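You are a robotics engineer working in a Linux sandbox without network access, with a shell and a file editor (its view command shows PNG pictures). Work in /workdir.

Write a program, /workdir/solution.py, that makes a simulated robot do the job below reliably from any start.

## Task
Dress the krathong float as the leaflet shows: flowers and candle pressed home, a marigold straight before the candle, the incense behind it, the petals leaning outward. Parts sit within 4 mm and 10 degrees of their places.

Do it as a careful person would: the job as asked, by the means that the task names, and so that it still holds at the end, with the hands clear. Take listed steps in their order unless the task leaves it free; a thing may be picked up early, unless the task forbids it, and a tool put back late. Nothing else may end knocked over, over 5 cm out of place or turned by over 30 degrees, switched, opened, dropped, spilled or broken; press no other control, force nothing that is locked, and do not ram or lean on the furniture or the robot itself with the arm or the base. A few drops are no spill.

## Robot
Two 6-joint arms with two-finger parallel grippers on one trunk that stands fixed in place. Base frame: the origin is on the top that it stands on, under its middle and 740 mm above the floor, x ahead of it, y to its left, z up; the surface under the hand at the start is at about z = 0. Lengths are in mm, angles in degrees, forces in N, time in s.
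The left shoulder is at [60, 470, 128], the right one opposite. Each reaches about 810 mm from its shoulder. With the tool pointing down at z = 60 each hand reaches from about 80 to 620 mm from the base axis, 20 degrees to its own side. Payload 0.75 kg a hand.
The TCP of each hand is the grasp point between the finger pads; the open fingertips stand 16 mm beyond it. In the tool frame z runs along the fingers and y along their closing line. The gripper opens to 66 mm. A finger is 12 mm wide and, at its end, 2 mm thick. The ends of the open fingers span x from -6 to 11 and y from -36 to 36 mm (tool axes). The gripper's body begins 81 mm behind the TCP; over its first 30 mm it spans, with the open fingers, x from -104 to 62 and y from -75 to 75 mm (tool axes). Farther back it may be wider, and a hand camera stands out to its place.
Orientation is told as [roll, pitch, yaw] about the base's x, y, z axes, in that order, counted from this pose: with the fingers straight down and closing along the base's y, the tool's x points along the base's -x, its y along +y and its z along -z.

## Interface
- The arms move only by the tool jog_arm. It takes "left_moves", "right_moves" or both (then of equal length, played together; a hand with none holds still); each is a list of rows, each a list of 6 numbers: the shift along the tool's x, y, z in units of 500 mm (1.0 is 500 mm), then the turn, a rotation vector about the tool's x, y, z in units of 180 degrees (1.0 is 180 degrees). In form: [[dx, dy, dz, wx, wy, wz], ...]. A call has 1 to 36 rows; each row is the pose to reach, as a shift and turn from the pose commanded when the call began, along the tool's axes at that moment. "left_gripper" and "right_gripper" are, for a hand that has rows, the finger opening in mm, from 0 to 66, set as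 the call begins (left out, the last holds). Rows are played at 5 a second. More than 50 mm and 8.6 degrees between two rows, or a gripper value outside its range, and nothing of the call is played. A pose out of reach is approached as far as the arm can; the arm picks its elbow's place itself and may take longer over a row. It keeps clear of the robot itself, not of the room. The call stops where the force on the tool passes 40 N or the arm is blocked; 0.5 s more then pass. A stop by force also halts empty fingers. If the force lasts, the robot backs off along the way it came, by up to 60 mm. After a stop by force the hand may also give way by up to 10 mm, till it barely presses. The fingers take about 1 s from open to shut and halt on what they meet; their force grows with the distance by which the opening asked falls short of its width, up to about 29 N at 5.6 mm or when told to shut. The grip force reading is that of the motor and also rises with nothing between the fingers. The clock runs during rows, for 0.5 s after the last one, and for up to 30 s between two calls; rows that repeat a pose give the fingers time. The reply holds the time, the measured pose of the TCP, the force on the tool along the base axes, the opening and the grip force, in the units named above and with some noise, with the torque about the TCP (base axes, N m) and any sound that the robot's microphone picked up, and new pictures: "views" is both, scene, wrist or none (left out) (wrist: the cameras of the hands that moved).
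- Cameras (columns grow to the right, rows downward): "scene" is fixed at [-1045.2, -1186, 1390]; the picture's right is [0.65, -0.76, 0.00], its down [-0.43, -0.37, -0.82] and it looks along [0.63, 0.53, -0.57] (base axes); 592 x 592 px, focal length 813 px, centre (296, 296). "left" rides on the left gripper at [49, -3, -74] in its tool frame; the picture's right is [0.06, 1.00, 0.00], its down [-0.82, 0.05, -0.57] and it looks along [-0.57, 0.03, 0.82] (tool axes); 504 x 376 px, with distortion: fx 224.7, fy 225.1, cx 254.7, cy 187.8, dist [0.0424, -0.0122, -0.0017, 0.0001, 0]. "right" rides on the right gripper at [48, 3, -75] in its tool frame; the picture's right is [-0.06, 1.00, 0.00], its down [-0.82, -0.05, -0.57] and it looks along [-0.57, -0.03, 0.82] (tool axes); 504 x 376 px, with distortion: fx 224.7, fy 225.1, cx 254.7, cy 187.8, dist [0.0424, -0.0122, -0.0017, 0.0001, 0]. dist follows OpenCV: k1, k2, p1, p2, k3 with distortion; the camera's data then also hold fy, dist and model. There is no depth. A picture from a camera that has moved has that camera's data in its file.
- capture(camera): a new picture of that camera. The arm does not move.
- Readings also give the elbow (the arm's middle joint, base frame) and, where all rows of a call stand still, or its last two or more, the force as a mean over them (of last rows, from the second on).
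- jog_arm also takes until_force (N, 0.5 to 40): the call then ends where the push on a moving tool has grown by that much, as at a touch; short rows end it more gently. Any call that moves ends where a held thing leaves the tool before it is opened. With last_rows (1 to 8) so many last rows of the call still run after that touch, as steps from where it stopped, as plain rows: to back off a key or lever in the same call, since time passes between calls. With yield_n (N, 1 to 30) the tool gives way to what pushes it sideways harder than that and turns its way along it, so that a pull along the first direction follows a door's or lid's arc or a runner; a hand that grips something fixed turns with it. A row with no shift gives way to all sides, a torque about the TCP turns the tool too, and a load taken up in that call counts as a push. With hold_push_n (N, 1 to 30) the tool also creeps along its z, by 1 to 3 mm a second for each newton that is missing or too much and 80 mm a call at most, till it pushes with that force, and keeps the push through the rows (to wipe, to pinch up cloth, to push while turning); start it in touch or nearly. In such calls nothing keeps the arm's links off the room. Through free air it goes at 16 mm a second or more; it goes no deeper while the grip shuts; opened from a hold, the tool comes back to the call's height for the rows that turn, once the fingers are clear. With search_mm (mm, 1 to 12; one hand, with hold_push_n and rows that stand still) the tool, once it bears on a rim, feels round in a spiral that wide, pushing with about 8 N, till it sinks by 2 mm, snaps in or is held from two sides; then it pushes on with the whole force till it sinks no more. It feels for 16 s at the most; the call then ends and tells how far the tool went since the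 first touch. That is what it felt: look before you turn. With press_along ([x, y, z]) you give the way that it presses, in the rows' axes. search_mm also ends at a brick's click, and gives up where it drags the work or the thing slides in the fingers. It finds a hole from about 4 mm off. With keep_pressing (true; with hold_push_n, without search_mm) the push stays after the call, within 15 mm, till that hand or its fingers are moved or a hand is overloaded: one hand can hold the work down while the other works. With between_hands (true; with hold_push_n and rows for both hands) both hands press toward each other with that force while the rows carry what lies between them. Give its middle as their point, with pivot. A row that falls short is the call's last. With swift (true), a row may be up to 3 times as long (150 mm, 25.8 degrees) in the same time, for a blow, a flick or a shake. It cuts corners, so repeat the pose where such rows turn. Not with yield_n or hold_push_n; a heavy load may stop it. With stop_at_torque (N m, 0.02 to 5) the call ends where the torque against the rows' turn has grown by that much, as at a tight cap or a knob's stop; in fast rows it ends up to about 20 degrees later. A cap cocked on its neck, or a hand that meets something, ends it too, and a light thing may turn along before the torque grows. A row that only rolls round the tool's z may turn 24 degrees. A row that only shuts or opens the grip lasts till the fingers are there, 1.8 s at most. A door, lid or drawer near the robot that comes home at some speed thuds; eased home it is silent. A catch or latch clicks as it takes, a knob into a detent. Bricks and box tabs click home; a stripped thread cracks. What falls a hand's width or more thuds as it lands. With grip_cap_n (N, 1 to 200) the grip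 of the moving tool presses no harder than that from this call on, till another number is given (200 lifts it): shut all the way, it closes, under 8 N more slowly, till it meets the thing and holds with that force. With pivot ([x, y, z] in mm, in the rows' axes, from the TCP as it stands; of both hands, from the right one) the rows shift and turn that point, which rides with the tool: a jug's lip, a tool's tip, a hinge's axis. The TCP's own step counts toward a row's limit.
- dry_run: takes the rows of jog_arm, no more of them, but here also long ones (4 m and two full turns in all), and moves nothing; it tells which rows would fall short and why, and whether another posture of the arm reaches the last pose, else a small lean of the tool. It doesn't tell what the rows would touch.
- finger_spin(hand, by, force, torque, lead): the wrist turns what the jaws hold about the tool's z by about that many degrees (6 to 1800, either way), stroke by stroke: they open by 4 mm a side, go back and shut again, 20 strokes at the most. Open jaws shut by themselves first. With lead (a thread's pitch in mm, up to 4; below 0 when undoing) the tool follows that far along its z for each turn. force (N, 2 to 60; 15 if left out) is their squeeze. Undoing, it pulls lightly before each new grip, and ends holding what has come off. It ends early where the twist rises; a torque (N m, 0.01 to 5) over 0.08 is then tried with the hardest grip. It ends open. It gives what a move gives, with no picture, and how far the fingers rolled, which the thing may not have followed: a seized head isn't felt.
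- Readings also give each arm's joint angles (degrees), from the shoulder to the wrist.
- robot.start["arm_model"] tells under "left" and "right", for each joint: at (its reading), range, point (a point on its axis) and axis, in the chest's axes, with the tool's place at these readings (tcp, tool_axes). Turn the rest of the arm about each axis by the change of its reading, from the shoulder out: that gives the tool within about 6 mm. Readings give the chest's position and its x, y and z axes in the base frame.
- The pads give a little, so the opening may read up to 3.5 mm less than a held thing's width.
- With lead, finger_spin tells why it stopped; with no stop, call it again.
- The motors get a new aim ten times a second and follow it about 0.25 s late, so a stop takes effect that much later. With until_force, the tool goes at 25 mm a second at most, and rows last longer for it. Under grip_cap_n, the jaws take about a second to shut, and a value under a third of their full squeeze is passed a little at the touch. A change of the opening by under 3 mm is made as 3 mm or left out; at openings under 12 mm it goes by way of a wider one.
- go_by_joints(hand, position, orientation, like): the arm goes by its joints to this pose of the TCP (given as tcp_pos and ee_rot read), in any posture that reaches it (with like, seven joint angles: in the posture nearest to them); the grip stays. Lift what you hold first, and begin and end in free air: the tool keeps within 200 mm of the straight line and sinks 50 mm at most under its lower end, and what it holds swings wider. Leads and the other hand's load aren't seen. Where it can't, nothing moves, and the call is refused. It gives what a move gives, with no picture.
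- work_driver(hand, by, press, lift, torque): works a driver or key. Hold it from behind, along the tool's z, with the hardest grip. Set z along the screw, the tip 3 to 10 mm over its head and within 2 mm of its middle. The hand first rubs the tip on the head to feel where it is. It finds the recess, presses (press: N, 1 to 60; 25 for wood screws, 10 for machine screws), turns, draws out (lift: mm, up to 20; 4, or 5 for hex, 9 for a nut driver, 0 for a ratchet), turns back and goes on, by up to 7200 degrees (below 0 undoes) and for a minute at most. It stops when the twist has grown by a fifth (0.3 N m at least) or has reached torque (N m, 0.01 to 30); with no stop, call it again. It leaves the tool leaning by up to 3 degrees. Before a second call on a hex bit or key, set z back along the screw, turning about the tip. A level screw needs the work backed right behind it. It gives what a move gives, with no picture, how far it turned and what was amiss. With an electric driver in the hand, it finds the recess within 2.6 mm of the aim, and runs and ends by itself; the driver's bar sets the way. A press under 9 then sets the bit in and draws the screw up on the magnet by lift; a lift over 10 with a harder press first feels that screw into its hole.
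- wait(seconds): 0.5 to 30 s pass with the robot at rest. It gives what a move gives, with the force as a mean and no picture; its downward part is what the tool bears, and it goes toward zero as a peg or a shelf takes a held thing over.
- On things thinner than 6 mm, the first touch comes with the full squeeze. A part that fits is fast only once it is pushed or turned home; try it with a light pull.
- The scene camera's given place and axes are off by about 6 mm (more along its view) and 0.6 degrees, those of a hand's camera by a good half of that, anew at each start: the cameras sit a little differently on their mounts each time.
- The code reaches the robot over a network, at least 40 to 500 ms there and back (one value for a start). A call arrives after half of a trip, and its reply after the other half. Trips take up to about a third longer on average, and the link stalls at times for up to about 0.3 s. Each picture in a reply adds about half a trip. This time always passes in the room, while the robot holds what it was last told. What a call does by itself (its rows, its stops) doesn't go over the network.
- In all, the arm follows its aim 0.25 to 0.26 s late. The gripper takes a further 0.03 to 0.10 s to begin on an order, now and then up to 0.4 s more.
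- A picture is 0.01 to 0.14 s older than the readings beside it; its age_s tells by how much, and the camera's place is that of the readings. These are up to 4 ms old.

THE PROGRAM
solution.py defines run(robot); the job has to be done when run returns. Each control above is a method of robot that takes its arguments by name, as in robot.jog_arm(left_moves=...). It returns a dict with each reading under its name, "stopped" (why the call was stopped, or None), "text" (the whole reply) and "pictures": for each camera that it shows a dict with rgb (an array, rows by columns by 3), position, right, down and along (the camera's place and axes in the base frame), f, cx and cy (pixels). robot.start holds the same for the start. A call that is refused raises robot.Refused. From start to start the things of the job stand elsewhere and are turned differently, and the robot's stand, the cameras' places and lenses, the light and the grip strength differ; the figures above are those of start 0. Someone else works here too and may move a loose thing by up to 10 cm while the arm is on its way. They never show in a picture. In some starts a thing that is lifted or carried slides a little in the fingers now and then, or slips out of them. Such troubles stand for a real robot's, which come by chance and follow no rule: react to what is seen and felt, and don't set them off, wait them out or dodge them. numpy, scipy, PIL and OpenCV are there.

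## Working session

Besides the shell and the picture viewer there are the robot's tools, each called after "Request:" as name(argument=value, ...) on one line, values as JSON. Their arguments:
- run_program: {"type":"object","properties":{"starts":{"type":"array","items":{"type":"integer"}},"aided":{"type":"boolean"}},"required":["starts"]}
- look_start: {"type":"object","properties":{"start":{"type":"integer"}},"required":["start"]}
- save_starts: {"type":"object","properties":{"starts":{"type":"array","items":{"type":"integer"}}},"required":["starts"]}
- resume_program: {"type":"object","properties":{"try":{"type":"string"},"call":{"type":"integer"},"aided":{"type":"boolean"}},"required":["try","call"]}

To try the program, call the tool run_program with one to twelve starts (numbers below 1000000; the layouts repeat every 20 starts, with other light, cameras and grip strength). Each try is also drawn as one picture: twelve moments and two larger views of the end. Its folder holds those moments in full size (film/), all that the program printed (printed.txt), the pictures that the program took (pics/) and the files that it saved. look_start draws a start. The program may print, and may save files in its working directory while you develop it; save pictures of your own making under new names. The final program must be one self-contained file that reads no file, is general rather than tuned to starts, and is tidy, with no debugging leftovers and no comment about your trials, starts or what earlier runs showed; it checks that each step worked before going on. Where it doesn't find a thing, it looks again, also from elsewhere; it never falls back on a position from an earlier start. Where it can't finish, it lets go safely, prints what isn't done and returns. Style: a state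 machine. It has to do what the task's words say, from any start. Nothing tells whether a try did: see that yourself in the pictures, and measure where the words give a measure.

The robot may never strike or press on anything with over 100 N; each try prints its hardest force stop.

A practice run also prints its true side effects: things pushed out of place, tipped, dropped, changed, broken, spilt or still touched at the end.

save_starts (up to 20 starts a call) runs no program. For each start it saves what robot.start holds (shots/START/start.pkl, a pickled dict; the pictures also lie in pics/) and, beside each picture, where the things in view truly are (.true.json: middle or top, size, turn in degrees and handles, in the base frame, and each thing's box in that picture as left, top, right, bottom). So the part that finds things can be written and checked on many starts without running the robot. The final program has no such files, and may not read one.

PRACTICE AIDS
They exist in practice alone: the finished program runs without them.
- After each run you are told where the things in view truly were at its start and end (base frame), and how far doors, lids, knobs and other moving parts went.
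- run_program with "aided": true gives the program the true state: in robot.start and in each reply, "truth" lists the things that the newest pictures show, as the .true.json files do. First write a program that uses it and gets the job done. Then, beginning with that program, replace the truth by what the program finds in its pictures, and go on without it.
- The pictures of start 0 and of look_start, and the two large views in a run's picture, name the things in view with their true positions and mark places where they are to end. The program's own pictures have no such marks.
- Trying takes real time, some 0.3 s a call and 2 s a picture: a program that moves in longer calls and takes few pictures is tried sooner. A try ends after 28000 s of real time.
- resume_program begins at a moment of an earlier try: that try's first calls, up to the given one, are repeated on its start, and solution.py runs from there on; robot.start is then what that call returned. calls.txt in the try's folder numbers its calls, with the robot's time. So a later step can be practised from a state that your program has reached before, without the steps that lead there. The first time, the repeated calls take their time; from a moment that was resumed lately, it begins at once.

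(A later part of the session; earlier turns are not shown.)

```bash
cd /workdir/tmp && awk -F'[][]' '$2==358 || $2==374' ../runs/067_start713/notes.txt | cut -c1-120; cat ov.py; python ov.py 067_start713 3 1 0,0,504,376 357 359 373 2>&1 | tail -3; tail -62 ../runs/066_start717/calls.txt | awk '{printf "%s:%s%s ", $1,$2,substr($4,1,1)}'; ls ../runs/066_start717/pics | grep png | tail -24 | tr '\n' ' '
```

```text
[358] agree 9 9 0 69 71
[358] agree 9 9 0 71 73
[358] agree 34 34 5 51 62
[358] agree 6 9 26 72 76
[358] agree 10 10 0 71 74
[358] rack not tracked
[374] agree 6 6 0 66 68
[374] agree 6 6 0 66 68
[374] agree 35 35 3 56 67
[374] stick rack [ 468.1 -260.2] -84.2 trim [-1.1  2.4 -1. ] n 56 doubt [2.01, 0.86, 1.86, 0.3, 0.59, 0.93]
[374] moved [ -4.    5.1   0.   -0.   -0.  -90.5] shown 0.84
[374] == pick
[374] incense pick cost 0.03 [ 475.7 -334.8    4. ] [ 25.6   7.2 112.1 -26.1  41.   54.7] 91.12
# ov.py RUN cols scale crop|- idx...   (call numbers as in notes) overlays slice seats + held part
from dv import *
L=load(sys.argv[1]); cols=int(sys.argv[2]); sc=float(sys.argv[3]); crop=None if sys.argv[4]=='-' else [int(x) for x in sys.argv[4].split(',')]; ims=[]
for a in sys.argv[5:]:
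    plain=a.endswith('p'); n=max(k+1 for k in range(int(a.rstrip('p'))) if 'view' in L[k]); r=L[n-1]; v=getview(r); P=[]
    if not plain:
        S=r['things'][0]
        if S is not None:
            P+=[(v.project(apply(S@s.pose,np.zeros((1,3)))),(0,0,255)) for s in Slice().seats]+[(v.project(apply(S,ring(86.5,36,90))),(0,0,255))]
        for R,F in zip(make_racks(),r['things'][1:]):
            if F is not None and apply(inverse(v.pose@shift(0,0,10)),apply(F,box(*R.half,0,26)))[:,2].min()>0: P.append((v.project(R.outline(v,F)[0]),(255,0,255)))
        if 'part' in r:
            F=v.pose@inverse(r['mount'])@r['part'][1]; P+=[(v.project(silhouette(v,apply(F,KINDS[r['part'][0]].body),6)[0]),(255,255,0)),(v.project(F[:3,3]),(255,0,0))]
    im=show(v,P,sc,crop=crop); cv2.putText(im,str(n),(4,16),0,.55,(0,255,0),1); ims.append(im)
montage(ims,cols)
(376, 1512, 3)
353:536.7j 354:537.7j 355:538.6j 356:539.6j 357:541.2j 358:541.3c 359:543.2j 360:543.3c 361:545.6j 362:547.0j 363:547.1c 364:549.4j 365:550.4j 366:551.2j 367:552.0j 368:553.2j 369:554.2j 370:555.2j 371:556.4j 372:558.0j 373:558.0c 374:563.4j 375:563.5c 376:564.5j 377:566.3j 378:568.1j 379:569.9j 380:570.9j 381:572.1j 382:573.7j 383:578.1j 384:578.2c 385:584.0j 386:584.1c 387:585.2j 388:586.8j 389:588.8j 390:590.5j 391:591.5j 392:592.7j 393:594.3j 394:598.5j 395:598.6c 396:600.3j 397:601.7j 398:601.8c 399:603.5j 400:604.9j 401:605.0c 402:606.7j 403:608.1j 404:608.2c 405:609.8j 406:611.2j 407:611.3c 408:613.0j 409:614.4j 410:614.5c 411:616.2j 412:617.6j 413:617.7c 414:622.2j 357_right.png 361_right.png 363_right.png 366_right.png 377_right.png 380_right.png 387_right.png 391_right.png 393_right.png 396_right.png 402_right.png 404_right.png 408_right.png 418_right.png 420_right.png 430_right.png 432_right.png 441_right.png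 444_right.png 447_right.png 450_right.png 454_right.png 457_right.png 460_right.png 
```

```bash
cd /workdir && ls && wc -l src/*.py
```

```text
__pycache__
build.py
devwrap.py
kr.py
lib0.py
lib1.py
pics
runs
shots
solution.py
src
start0
tmp
vis0.py
   102 src/a_geom.py
   145 src/b_arm.py
   259 src/c_vision.py
   141 src/d_hand.py
   284 src/e_parts.py
   299 src/f_things.py
   278 src/g_plan.py
   597 src/h_job.py
  2105 total
```

```bash
cd /workdir && cat src/h_job.py
```

```text
# ---------------------------------------------------------------- the job

PARKED = {"left": hand_pose(vec(240, 420, 260), -15), "right": hand_pose(vec(240, -410, 260), 15)}
OVERVIEW = {"left": ((330, 330), (330, 60)), "right": ((330, -300), (330, -130), (300, 40))}
OFFER = shift(300, -30, 225) @ rot_z(-105) @ rot_y(-70)     # where a petal passes from hand to hand, tip along x
AIM_OFF = (0, 0, 0.5, 0.9, 0, 1.2, 1.4, 0, 1.7, 2.0, 0.7, 2.4)      # by how much to aim beside a seat after misses
HARDEST_PUSH = 35               # N
PATIENCE, SETBACK = 90, 8       # the steps that one part may take, and as how many a trouble counts


class Job:
    """The state machine. Each state does one step, checks it and returns the next state."""

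    def __init__(self, robot):
        self.robot, self.bench = robot, Bench()
        self.slice = self.bench.slice
        self.hands = {side: Hand(robot, side) for side in ("left", "right")}
        self.hand = self.hands["right"]
        self.kind = self.seat = self.home = self.line = None
        self.misses = self.effort = self.drags = 0
        self.alarms = 0             # how often the slice has seemed gone, for this part, without having moved
        self.surveyed = []
        self.searched = False       # whether a fallen petal has been looked for since the last sign of one
        self.lost_at = None         # where that sign was
        self.wanted = None          # a part that takes extra steps to get at
        self.edge_grip = None       # the left hand's grip while it holds a petal by the edges
        self.trouble = None         # the last thing that went wrong

    def run(self):
        state = self.survey
        while state and self.effort < PATIENCE + 3 * SETBACK:
            self.effort += 1
            if self.effort > PATIENCE:
                state = self.give_up
            note('==', state.__name__)
            try:
                state = state()
            except (Trouble, self.robot.Refused, ValueError, IndexError, cv2.error) as trouble:
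                note('TROUBLE', trouble, not isinstance(trouble, Trouble) and _tb.format_exc())
                self.effort, self.trouble, state = self.effort + SETBACK, trouble, self.recover
        self.report()

    def report(self):
        for kind in KINDS:
            count = sum(seat.kind == kind and not seat.part for seat in self.slice.seats)
            if count:
                print(f"Not done: {count} x {kind} not set in the slice.")
            count = sum(seat.kind == kind and seat.doubtful for seat in self.slice.seats if seat.part)
            if count:
                print(f"Not sure: {count} x {kind} set, but not found to be home.")
        if self.effort > PATIENCE:
            print(f"Gave up: {self.trouble or 'a part does not go in'}.")

    # Moves and looks that the states share.

    def use(self, side):
        """Make this the working hand, with the other one out of its way."""
        if self.hand.side != side:
            self.travel(PARKED[self.hand.side])
            self.hand = self.hands[side]
        return self.hand

    def travel(self, pose, **options):
        self.hand.follow(route(self.hand, pose, self.bench.obstacles()), **options)

    def look_at(self, target, height, turn=0, lean=5):
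        self.travel(viewpoint(self.hand, target, height, turn, lean, self.bench.obstacles()))
        return self.hand.look()

    def overview(self):
        return [self.look_at(vec(x, y, 20), 250) for x, y in OVERVIEW[self.hand.side]]

    def find(self, thing, views=None):
        """Look for a thing where it was, then wherever an overview suggests."""
        def places():
            if thing.pose is not None:
                yield thing.pose
            yield from thing.candidates(views or self.overview())
        for place in places():
            for height, turn, lean in ((215, 0, 10), (200, -40, 20), (200, 40, 20)):
                if thing.track(self.hand, self.look_at(apply(place, thing.top * UP), height, turn, lean)):
                    return
        raise Trouble(f"the {thing.name} is nowhere to be seen")

    def calibrate(self):
        """Learn the working hand's errors from views of the slice; return an overview."""
        hand = self.hand
        views = self.overview()
        hand.white = table_colour(views)
        for view in views:
            view.paint(hand.white)
        self.find(self.slice, views)
        sights = []
        for height, turn, lean in ((175, -55, 15), (175, 0, 28), (175, 55, 15), (165, 15, 0),
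                                   (150, -30, 25), (150, 30, 25), (150, 0, 12)):
            if len(sights) < 4:
                view = self.look_at(apply(self.slice.pose, SLICE_TOP * UP), height, turn, lean)
                sights += [view] * self.slice.track(hand, view)
        if len(sights) < 2:
            raise Trouble("the slice shows too poorly to go by")
        hand.find_fingers(views + sights)
        hand.calibrate(sights)
        note('offsets', hand.offsets, 'mount', difference(hand.mount, hand.stated_mount)[:3])
        self.find(self.slice)
        for view in views:
            view.pose = hand.model(view.read, hand.offsets) @ hand.mount
        return views

    def drag(self, thing, way):
        """Press the fingertips on a thing and draw it along; tell whether there was room to do that."""
        hand = self.hand
        cost, grip = self.bench.plan_drag(hand, thing, way)
        note('drag', thing.name, way, 'cost', cost)
        if cost >= BLOCKED:
            return False
        self.travel(raised(thing.pose @ grip, 45), grip=12)
        before = thing.pose
        if not thing.track(hand, hand.look()) or length(difference(thing.pose, before)) > 15:
            raise Trouble(f"the {thing.name} is not where it was")
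        hand.go(raised(thing.pose @ grip, -3), 8)
        start = hand.read
        hand.bear([start] * 2, FINGERTIPS, -20 * UP)
        hand.bear(hand.straight(start, shift(way) @ start, 8), FINGERTIPS, 3 * unit(way) - 20 * UP)
        hand.relax()
        thing.pose = shift(way) @ thing.pose
        hand.go(raised(hand.pose, 45))
        self.find(thing)
        return True

    def over_seat(self, height):
        """The hand's pose with the held part's point this high over the mouth of its seat."""
        return raised(self.slice.pose @ self.home @ inverse(self.hand.part.local), self.kind.depth + height)

    def mouth(self):
        return (self.slice.pose @ self.seat.pose)[:3, 3]

    def offset(self):
        """Where the held part's point is, counted from the mouth of its seat."""
        return self.hand.part.pose[:3, 3] - self.mouth()

    def backdrop(self, pose):
        """From 0 to 1, how plain the slice is behind the held part's point, seen with the hand in this pose."""
        hand = self.hand
        if not self.kind.pin:
            return 1.0
        eye, pin = (pose @ hand.mount)[:3, 3], apply(pose @ hand.part.local, np.outer((-3, 0, 3, 6), UP))
        behind = eye + (pin - eye) * (eye[2] - SLICE_TOP) / (eye[2] - pin[:, 2:])
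        like_pin = [seat for seat in self.slice.seats if seat.part or self.kind.name != "incense"]
        holes = apply(self.slice.pose, np.reshape([seat.pose[:3, 3] for seat in like_pin], (-1, 3)))
        return min(ramp(np.linalg.norm(holes[:, None] - behind, axis=2).min(initial=99), 3.5, 6.5),
                   1 - self.bench.obstacles().hidden(eye, behind[1]))

    def sight(self):
        """Find the slice in a new view, and the held part too where its point shows well.

        After two false alarms, a view that shows the slice too poorly is passed over.
        """
        hand = self.hand
        view = hand.look()
        if not hand.holds():
            raise Trouble(f"the {self.kind.name} has slipped out")
        if not self.slice.track(hand, view) and self.alarms < 2:
            self.alarms += 1
            raise Trouble("the slice is not where it was")
        if self.backdrop(hand.pose) > 0.5 and self.offset()[2] > 1.8:
            hand.part.track_in_hand(view)
        note('off', self.offset(), 'turn', difference(hand.part.pose, self.slice.pose @ self.home)[3:])

    def sight_fallen(self, petal, turn, slack):
        view = self.look_at(apply(petal.pose @ BLADE, 25 * UP), 150, turn)
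        petal.rack.track(self.hand, view)
        return petal.locate(view, vec(1, slack, slack, slack, 1.5, 1.5))

    def push(self, line, point, limit, enough=lambda: False):
        """Push down along the vertical through a read pose, ever harder, until it snaps or that is enough."""
        hand, bias = self.hand, np.zeros(6)
        for force in range(7, limit + 1, 4):
            if hand.snapped or enough():
                break
            upright = raised(line, hand.read[2, 3] - line[2, 3])
            bias[3:] += 0.6 * (hand.solve(upright) - hand.solve(hand.read))[3:] * (force > 7)
            hand.bear([upright] * 2, point, -force * UP, bias)
            note('press', force, difference(hand.read, line), hand.force, hand.snapped, hand.part and self.offset()[2])

    def swing_back(self):
        """A stick that stands on the slice swivels in the fingers with every miss; undo that once it has added up."""
        hand, part = self.hand, self.hand.part
        ahead = unit(hand.pose[:3, 0] * vec(1, 1, 0))
        swing = ahead @ (self.mouth() - (hand.pose @ part.taken)[:3, 3])
        note('swing', float(swing))
        if abs(swing) > 7:
            hand.bear(hand.straight(hand.read, shift(ahead * swing) @ hand.read, 4), part.local[:3, 3], -4 * UP)
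            part.local = part.gripped = part.taken

    def lose(self, part):
        """The part that the working hand had is gone."""
        note('LOST', part.pose[:3, 3])
        self.lost_at, self.searched = part.pose[:3, 3] * vec(1, 1, 0), False
        part.holder = self.hand.part = self.edge_grip = None

    # The states.

    def survey(self):
        """Let each hand learn its errors and find the slice and its racks."""
        for side in ("left", "right"):
            if side not in self.surveyed:
                self.use(side)
                views = self.calibrate()
                for rack in self.bench.racks:
                    if rack.parts[0].kind.side == side:
                        self.find(rack, views)
                self.surveyed.append(side)
        self.effort = 0
        return self.choose

    def choose(self):
        """Take up the next kind of part in the leaflet's order."""
        self.alarms = 0
        wanted = {seat.kind for seat in self.slice.seats if not seat.part}
        self.kind = next((kind for kind in KINDS.values() if kind.name in wanted), None)
        if self.kind is None:
            return self.finish
        if self.hand.side != self.kind.side:
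            self.use(self.kind.side)
            self.find(self.slice)
            self.drags = 0
        if self.kind.name == "petal" and not self.searched:
            return self.search
        if length((self.slice.pose[:3, 3] - self.hand.shoulder)[:2]) > REACH_LIMITS[self.hand.side]:
            if length(self.bench.station(self.hand) - self.slice.pose[:3, 3]) > 25 + 15 * self.drags:
                return self.draw_slice
        return self.pick

    def draw_slice(self):
        """Bring the slice within easy reach of the working hand."""
        if not self.drag(self.slice, self.bench.station(self.hand) - self.slice.pose[:3, 3]):
            return self.pick
        self.drags += 1
        return self.choose

    def draw_rack(self):
        """Draw a rack a little away from the shoulder, next to which the hand cannot work."""
        rack = self.wanted.rack
        self.find(rack)
        rack.shifted = True
        self.drag(rack, self.bench.clear_of_shoulder(self.hand, self.wanted))
        return self.pick

    def pick(self):
        """Take the easiest part of the kind out of its rack."""
        hand, kind = self.hand, self.kind
        parts = [part for part in self.bench.parts if part.kind is kind and part.holder in self.bench.racks
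                 and part.doubts < 2]
        if not parts:
            if kind.name == "petal":
                return self.search
            raise Trouble(f"there is no {kind.name} in the rack")
        cost, part, grip = self.bench.plan_pick(hand, parts)
        note(kind.name, 'pick cost', round(cost, 2), part.pose[:3, 3], hand.solve(part.pose @ grip), grip[2, 3])
        cramped = length((part.pose[:3, 3] - hand.shoulder)[:2]) < 200 and not part.rack.shifted
        if cramped and (cost >= BLOCKED or len(part.tried) > 1):
            self.wanted = part
            return self.draw_rack
        if cost >= BLOCKED:
            raise Trouble(f"no {kind.name} can be reached")
        self.travel(part.hover(grip), grip=max(kind.opening, WIDE))
        before, view = part.pose, hand.look()
        if not part.holder.track(hand, view):
            note('rack not tracked')
            self.find(part.holder)
            return self.pick
        note('moved', difference(part.pose, before), 'shown', part.shown(view))
        if length(difference(part.pose, before)) > 12:
            return self.pick
        if part.shown(view) < 0.1:
            note('MISSING')
            part.doubts += 1
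            return self.pick
        goal = part.pose @ grip
        part.tried.append(grip)
        if length((part.backed(goal, 55) - hand.pose)[:2, 3]) > 4:
            hand.go(part.backed(goal, (hand.pose - goal)[2, 3] - 12), 10)
        hand.go(part.backed(goal, 10), 10)
        hand.creep(np.zeros(3), goal[:3, 3])
        if length(hand.pose[:3, 3] - goal[:3, 3]) > 5:
            raise Trouble(f"the fingers do not get round the {kind.name}")
        hand.grip(kind.shut, grip_cap_n=kind.squeeze)
        note('width', hand.width, difference(hand.pose, goal))
        if not kind.widths[0] < hand.width < kind.widths[1]:
            part.doubts += 1
            raise Trouble(f"the {kind.name} is not in the fingers")
        hand.part, hand.snapped, self.misses = part.taken_by(hand, grip[:3, 3]), False, 0
        return self.draw_out

    def draw_out(self):
        """Lift the part. A stiff pin that leans outward would wedge and take its light rack along."""
        hand, part, start = self.hand, self.hand.part, self.hand.pose
        if self.kind.name in ("candle", "incense"):
            mouth = apply(part.pose, self.kind.depth * UP)
            axis = unit(UP + 0.04 * unit(part.rack.pose[:3, 3] - mouth * vec(1, 1, 0)))
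            leaning = nudge(start, np.r_[0, 0, 0, np.degrees(np.cross(part.pose[:3, 2], axis))], mouth)
            hand.follow([hand.reading_for(raised(leaning, height)) for height in (1, 4, 9, 14)])
            if part.rack.rise(hand.look(), mouth) > 6:
                hand.go(start, 5)
                hand.part, part.holder, part.local = None, part.rack, part.place
                raise Trouble(f"the {self.kind.name} sticks in its rack")
        hand.go(raised(hand.pose, self.kind.depth + 15 - (hand.pose - start)[2, 3]), 7)
        return self.carry

    def search(self):
        """See whether a petal lies flat, on its rack or on the table."""
        hand, petals = self.hand, [part for part in self.bench.parts if part.kind is self.kind]
        rack, loose = petals[0].rack, [part for part in petals if part.holder is not self.slice]
        views = self.overview()
        if self.lost_at is not None:
            views += [self.look_at(self.lost_at, 250, turn, 0) for turn in (-70, 70)]
        for turn, lean in ((-60, 5), (0, -10), (60, 5)):
            views.append(self.look_at(apply(rack.pose, RACK_TOP * UP), 220, turn, lean))
            rack.track(hand, views[-1])
        for level in (Level(RACK_TOP), Level(0.0)):
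            for place in level.candidates(views):
                if rack.covers(place[:3, 3]) != (level.top > RACK_TOP):
                    continue
                petal = min(loose, key=lambda part: part.claim(views[-3:], place[:3, 3]))
                note('FOUND', place[:2, 3], heading(place[:, 0]), level.top, petals.index(petal))
                before = petal.holder, petal.local
                petal.holder, petal.local, petal.votes = level, level.petal_at(place), 0
                if all(self.sight_fallen(petal, turn, slack) for turn, slack in ((-50, 8), (50, 3))):
                    self.wanted = petal
                    return self.take_up
                petal.holder, petal.local = before
        self.searched = True
        if not any(part.holder is rack and part.doubts < 2 for part in loose):
            raise Trouble("a petal is nowhere to be seen")
        return self.choose

    def take_up(self):
        """A petal that lies flat can only be lifted by its edges."""
        hand, petal = self.hand, self.wanted
        cost, frame, grip = self.bench.plan_edge_grip(hand, petal)
        note('edge grip', cost, hand.solve(frame @ grip))
        if cost >= BLOCKED:
            raise Trouble("the fallen petal cannot be reached")
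        self.travel(raised(frame @ grip, 70), grip=66)
        view = hand.look()
        petal.rack.track(hand, view)
        if not petal.locate(view, vec(1, 4, 4, 4, 1.5, 1.5)):
            raise Trouble("the fallen petal is not where it was")
        frame = self.bench.plan_edge_grip(hand, petal)[1]
        hand.go(raised(frame @ grip, 10), 10)
        hand.creep(np.zeros(3), (frame @ grip)[:3, 3])
        hand.lean_on(np.clip((hand.pose - frame @ grip)[2, 3], 0, 3) + 1.5)
        note('down', difference(hand.pose, frame @ grip), hand.force)
        hand.part, self.edge_grip = petal, grip
        petal.holder, petal.local = hand, inverse(hand.pose) @ petal.pose
        hand.grip(30, grip_cap_n=8)         # far enough for the fingers to follow as the soft petal gives
        note('edge width', hand.width, difference(hand.pose, frame @ grip))
        obstacles = self.bench.obstacles([petal.rack])
        hand.go(max((shift(frame[:3, 0] * along + 45 * UP) @ hand.pose for along in (0, -22, 22)),
                    key=lambda pose: obstacles.gaps(pose, hand.width, petal).min()), 6)
        return self.offer

    def offer(self):
        """See that the petal is in the left hand, and hold it out, upright, to the right one."""
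        giver = self.use("left")
        if giver.width < 35 or not giver.part.locate(giver.look(), vec(2, 3, 3, 4, 2, 8), giver.width):
            self.lose(giver.part)
            return self.choose
        self.travel(OFFER @ self.edge_grip)
        self.hand = self.hands["right"]
        return self.take_over

    def take_over(self):
        """Take the offered petal by its faces; then the left hand lets go and makes room."""
        hand, giver, kind = self.hand, self.hands["left"], self.kind
        petal = copy.copy(giver.part)
        petal.holder, petal.local = Level(0.0), petal.pose
        middle = apply(petal.pose @ BLADE, 25 * UP)
        self.travel(viewpoint(hand, middle, middle[2] + 70, -10, 45, self.bench.obstacles()), grip=50)
        if not petal.locate(hand.look(), vec(12, 12, 12, 5, 5, 5), giver.width):
            raise Trouble("the offered petal does not show")
        for slack in (3.0, 1.5):
            grip = min((grip for _, grip in kind.grips[:2]), key=lambda grip: abs(hand.solve(petal.pose @ grip)[5]))
            hand.go(petal.backed(petal.pose @ grip, 25 + 10 * slack), 15)
            petal.locate(hand.look(), np.full(6, slack), giver.width)
        grip = min((grip for _, grip in kind.grips[:2]), key=lambda grip: abs(hand.solve(petal.pose @ grip)[5]))
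        for _ in range(2):
            hand.go(petal.pose @ grip, 8)
        hand.grip(kind.shut, grip_cap_n=kind.squeeze)
        note('taken over', hand.width, difference(hand.pose, petal.pose @ grip))
        if not kind.widths[0] < hand.width < kind.widths[1]:
            raise Trouble("the offered petal is not in the fingers")
        petal.taken_by(hand, grip[:3, 3])
        hand.part, giver.part, self.edge_grip = giver.part, None, None
        hand.part.holder, hand.part.local, hand.part.gripped = hand, petal.local, petal.local
        hand.part.spread = hand.part.spread + vec(0.2, 2.5, 2.5, 0, 0.2, 0.4)
        hand.snapped, self.misses = False, 0
        giver.grip(66)
        giver.go(giver.pose @ shift(0, 0, -60), 10)
        giver.follow(route(giver, PARKED["left"], self.bench.obstacles()))
        self.find(self.slice)
        return self.carry

    def carry(self):
        """Bring the part over its seat."""
        hand, part = self.hand, self.hand.part
        cost, self.seat, self.home = self.bench.plan_place(hand, part, part.local,
                                                           self.bench.open_seats(hand, self.kind))
        note('place cost', round(cost, 2), 'seat', self.slice.seats.index(self.seat), hand.solve(self.over_seat(0)))
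        if cost >= BLOCKED:
            raise Trouble(f"no seat for the {self.kind.name} can be reached")
        self.travel(max((self.over_seat(height) for height in (32, 38, 26, 45)), key=self.backdrop))
        before = self.slice.pose
        self.sight()
        return self.carry if length(difference(self.slice.pose, before)) > 12 else self.align

    def align(self):
        """Come down on the seat in steps, looking each time."""
        hand, part = self.hand, self.hand.part
        for _ in range(3):
            aim = self.over_seat(16)
            hand.go(aim, 6)
            self.sight()
            if length(difference(self.over_seat(16), aim)) < 4:
                break
        hand.creep(part.local[:3, 3], self.mouth() + 9 * UP)
        if self.offset()[2] > 6.5:
            hand.creep(part.local[:3, 3], self.mouth() + 4.5 * UP)
        self.sight()
        return self.enter

    def enter(self):
        """Put the point into the mouth, so lightly that a miss does no harm; after misses, aim around it."""
        hand, point = self.hand, self.hand.part.local[:3, 3]
        aim = self.mouth() + apply(rot_z(137 * self.misses), vec(AIM_OFF[self.misses % len(AIM_OFF)], 0, 0))
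        hand.creep(point, aim, 3.5)
        for count in range(4):
            note('probe', self.offset(), hand.force)
            if self.offset()[2] < -3.5 or count and hand.force[2] > 4:
                break
            hand.lean_on(2.5)
        note('entered', self.offset(), hand.force)
        return self.sink if self.offset()[2] < -2.8 else self.back_off

    def back_off(self):
        """Lift a part that does not go in. A point that stands on the slice tells how far it reaches."""
        hand, part = self.hand, self.hand.part
        note('BLOCKED')
        height = self.offset()[2]
        part.bumped((np.clip(height, -1.5, 0.5) - height) * (height > -5))
        if self.kind.name == "incense" and height > -5:
            self.swing_back()
        hand.relax()
        hand.go(raised(hand.pose, 26 - min(height, 0)), 6, touching=True)
        self.misses += 1
        part.missed.append(self.home)
        if self.misses == 7 and self.kind.name == "petal":
            return self.lay_down
        if self.misses % 6 == 0:
            self.find(self.slice)
        if self.misses % 3 == 0:
            return self.carry
        if self.kind.pin:
            self.sight()
        return self.align

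    def sink(self):
        """Lower the part to the bottom of its seat; the hand has to follow its aim."""
        hand, kind = self.hand, self.kind
        self.line = hand.read
        for depth in (11, kind.depth + 1) if kind.snaps else (8, 12, kind.depth + 1):
            hand.go(raised(hand.pose, -max(depth + self.offset()[2], 1)), 4, touching=True)
            note('sunk', self.offset()[2], hand.force, hand.width)
            pushed_back = depth < kind.depth and hand.force[2] > 7
            if (pushed_back or self.offset()[2] > -depth / 2) and not hand.snapped:
                return self.back_off
        return self.press

    def press(self):
        """Push the part home: one that snaps in until it is heard to, a petal, which bruises, only lightly."""
        hand, kind = self.hand, self.kind
        point = hand.part.local[:3, 3]
        if kind.snaps:
            self.push(self.line, point, HARDEST_PUSH)
            return self.release

        def seated():
            return self.offset()[2] < 1.5 - kind.depth and hand.force[2] > 5
        if kind.pin:
            self.push(self.line, point, 11, seated)
        else:
            for _ in range(5):
                if seated() or hand.force[2] > 7:
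                    break
                hand.lean_on(2.5)
                note('lean', self.offset()[2], hand.force)
        short = self.offset()[2] + kind.depth
        return self.back_off if short > 4.5 and self.misses < 6 or kind.pin and short < -8 else self.release

    def release(self):
        hand, part = self.hand, self.hand.part
        hand.relax()
        hand.grip(self.kind.opening)
        hand.part, part.holder, part.local, self.seat.part = None, self.slice, self.home, part
        self.misses = 0
        return self.inspect

    def inspect(self):
        """Back away and see that the part stands in its seat, if need be from higher up as well."""
        hand, seat, part = self.hand, self.seat, self.seat.part
        gaping = []
        for _ in range(2):
            hand.go(within_reach(hand, part.backed(hand.pose, 45)), 10)
            view = hand.look()
            tracked = self.slice.track(hand, view)
            seat.doubtful = not (tracked and part.stands(view))
            note('after', not seat.doubtful, part.shown(view))
            if not seat.doubtful:
                break
            gaping.append(tracked and part.shown(view) < 0.3 and self.slice.gapes(view, seat))
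        if seat.doubtful and any(gaping):
            seat.part = None
            self.lose(part)
            return self.choose
        if self.kind.snaps and not hand.snapped:
            seat.doubtful = True
            if self.misses < 3:
                return self.push_down
        self.effort, self.trouble = 0, None
        return self.choose

    def push_down(self):
        """Press a part that has not snapped in home from above, with the shut fingertips."""
        hand, part = self.hand, self.seat.part
        cost, grip = self.bench.plan_push(hand, part)
        note('PUSH', cost)
        if cost >= BLOCKED:
            raise Trouble(f"there is no room to press the {self.kind.name} from above")
        self.travel(raised(part.pose @ grip, 25), grip=4)
        self.slice.track(hand, hand.look())
        hand.go(raised(part.pose @ grip, 10), 6)
        hand.creep(FINGERTIPS, apply(part.pose @ grip, FINGERTIPS) - UP)
        self.push(hand.read, FINGERTIPS, HARDEST_PUSH)
        hand.relax()
        hand.go(raised(hand.pose, 10), 10)
        hand.grip(WIDE)
        self.misses += 1
        return self.inspect

    def recover(self):
        """After a trouble: stop pushing, come up and get one's bearings again."""
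        hand = self.hand
        hand.relax()
        if hand.holds() and hand.snapped:
            return self.release
        if hand.part and not hand.holds():
            self.lose(hand.part)
        if not hand.part and self.kind and hand.width < self.kind.opening - 3:
            hand.grip(self.kind.opening)
        if self.edge_grip is not None and not hand.part:
            hand.go(hand.pose @ shift(0, 0, -50), 10, touching=True)
        elif hand.pose[2, 3] < 200:
            hand.go(within_reach(hand, raised(hand.pose, 45)), 10, touching=True)
        if len(self.surveyed) < 2:
            return self.survey
        if self.edge_grip is not None:
            return self.offer
        before = self.slice.pose
        self.find(self.slice)
        if length(difference(self.slice.pose, before)) > 8:
            self.alarms = 0
        return self.carry if hand.part else self.choose

    def lay_down(self):
        """Lay the held part on a clear spot of the table; a petal can be taken up afresh from there."""
        hand = self.hand
        rest = self.bench.plan_rest(hand)
        self.travel(raised(rest, 40))
        hand.go(rest, 6)
        hand.grip(min(hand.width + 25, 66))
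        self.lose(hand.part)
        hand.go(within_reach(hand, raised(rest, 60)), 10)
        return self.choose

    def give_up(self):
        for hand in self.hands.values():
            if hand.holds():
                self.use(hand.side)
                self.lay_down()
        return self.finish()

    def finish(self):
        self.travel(PARKED[self.hand.side])


def run(robot):
    Job(robot).run()
```

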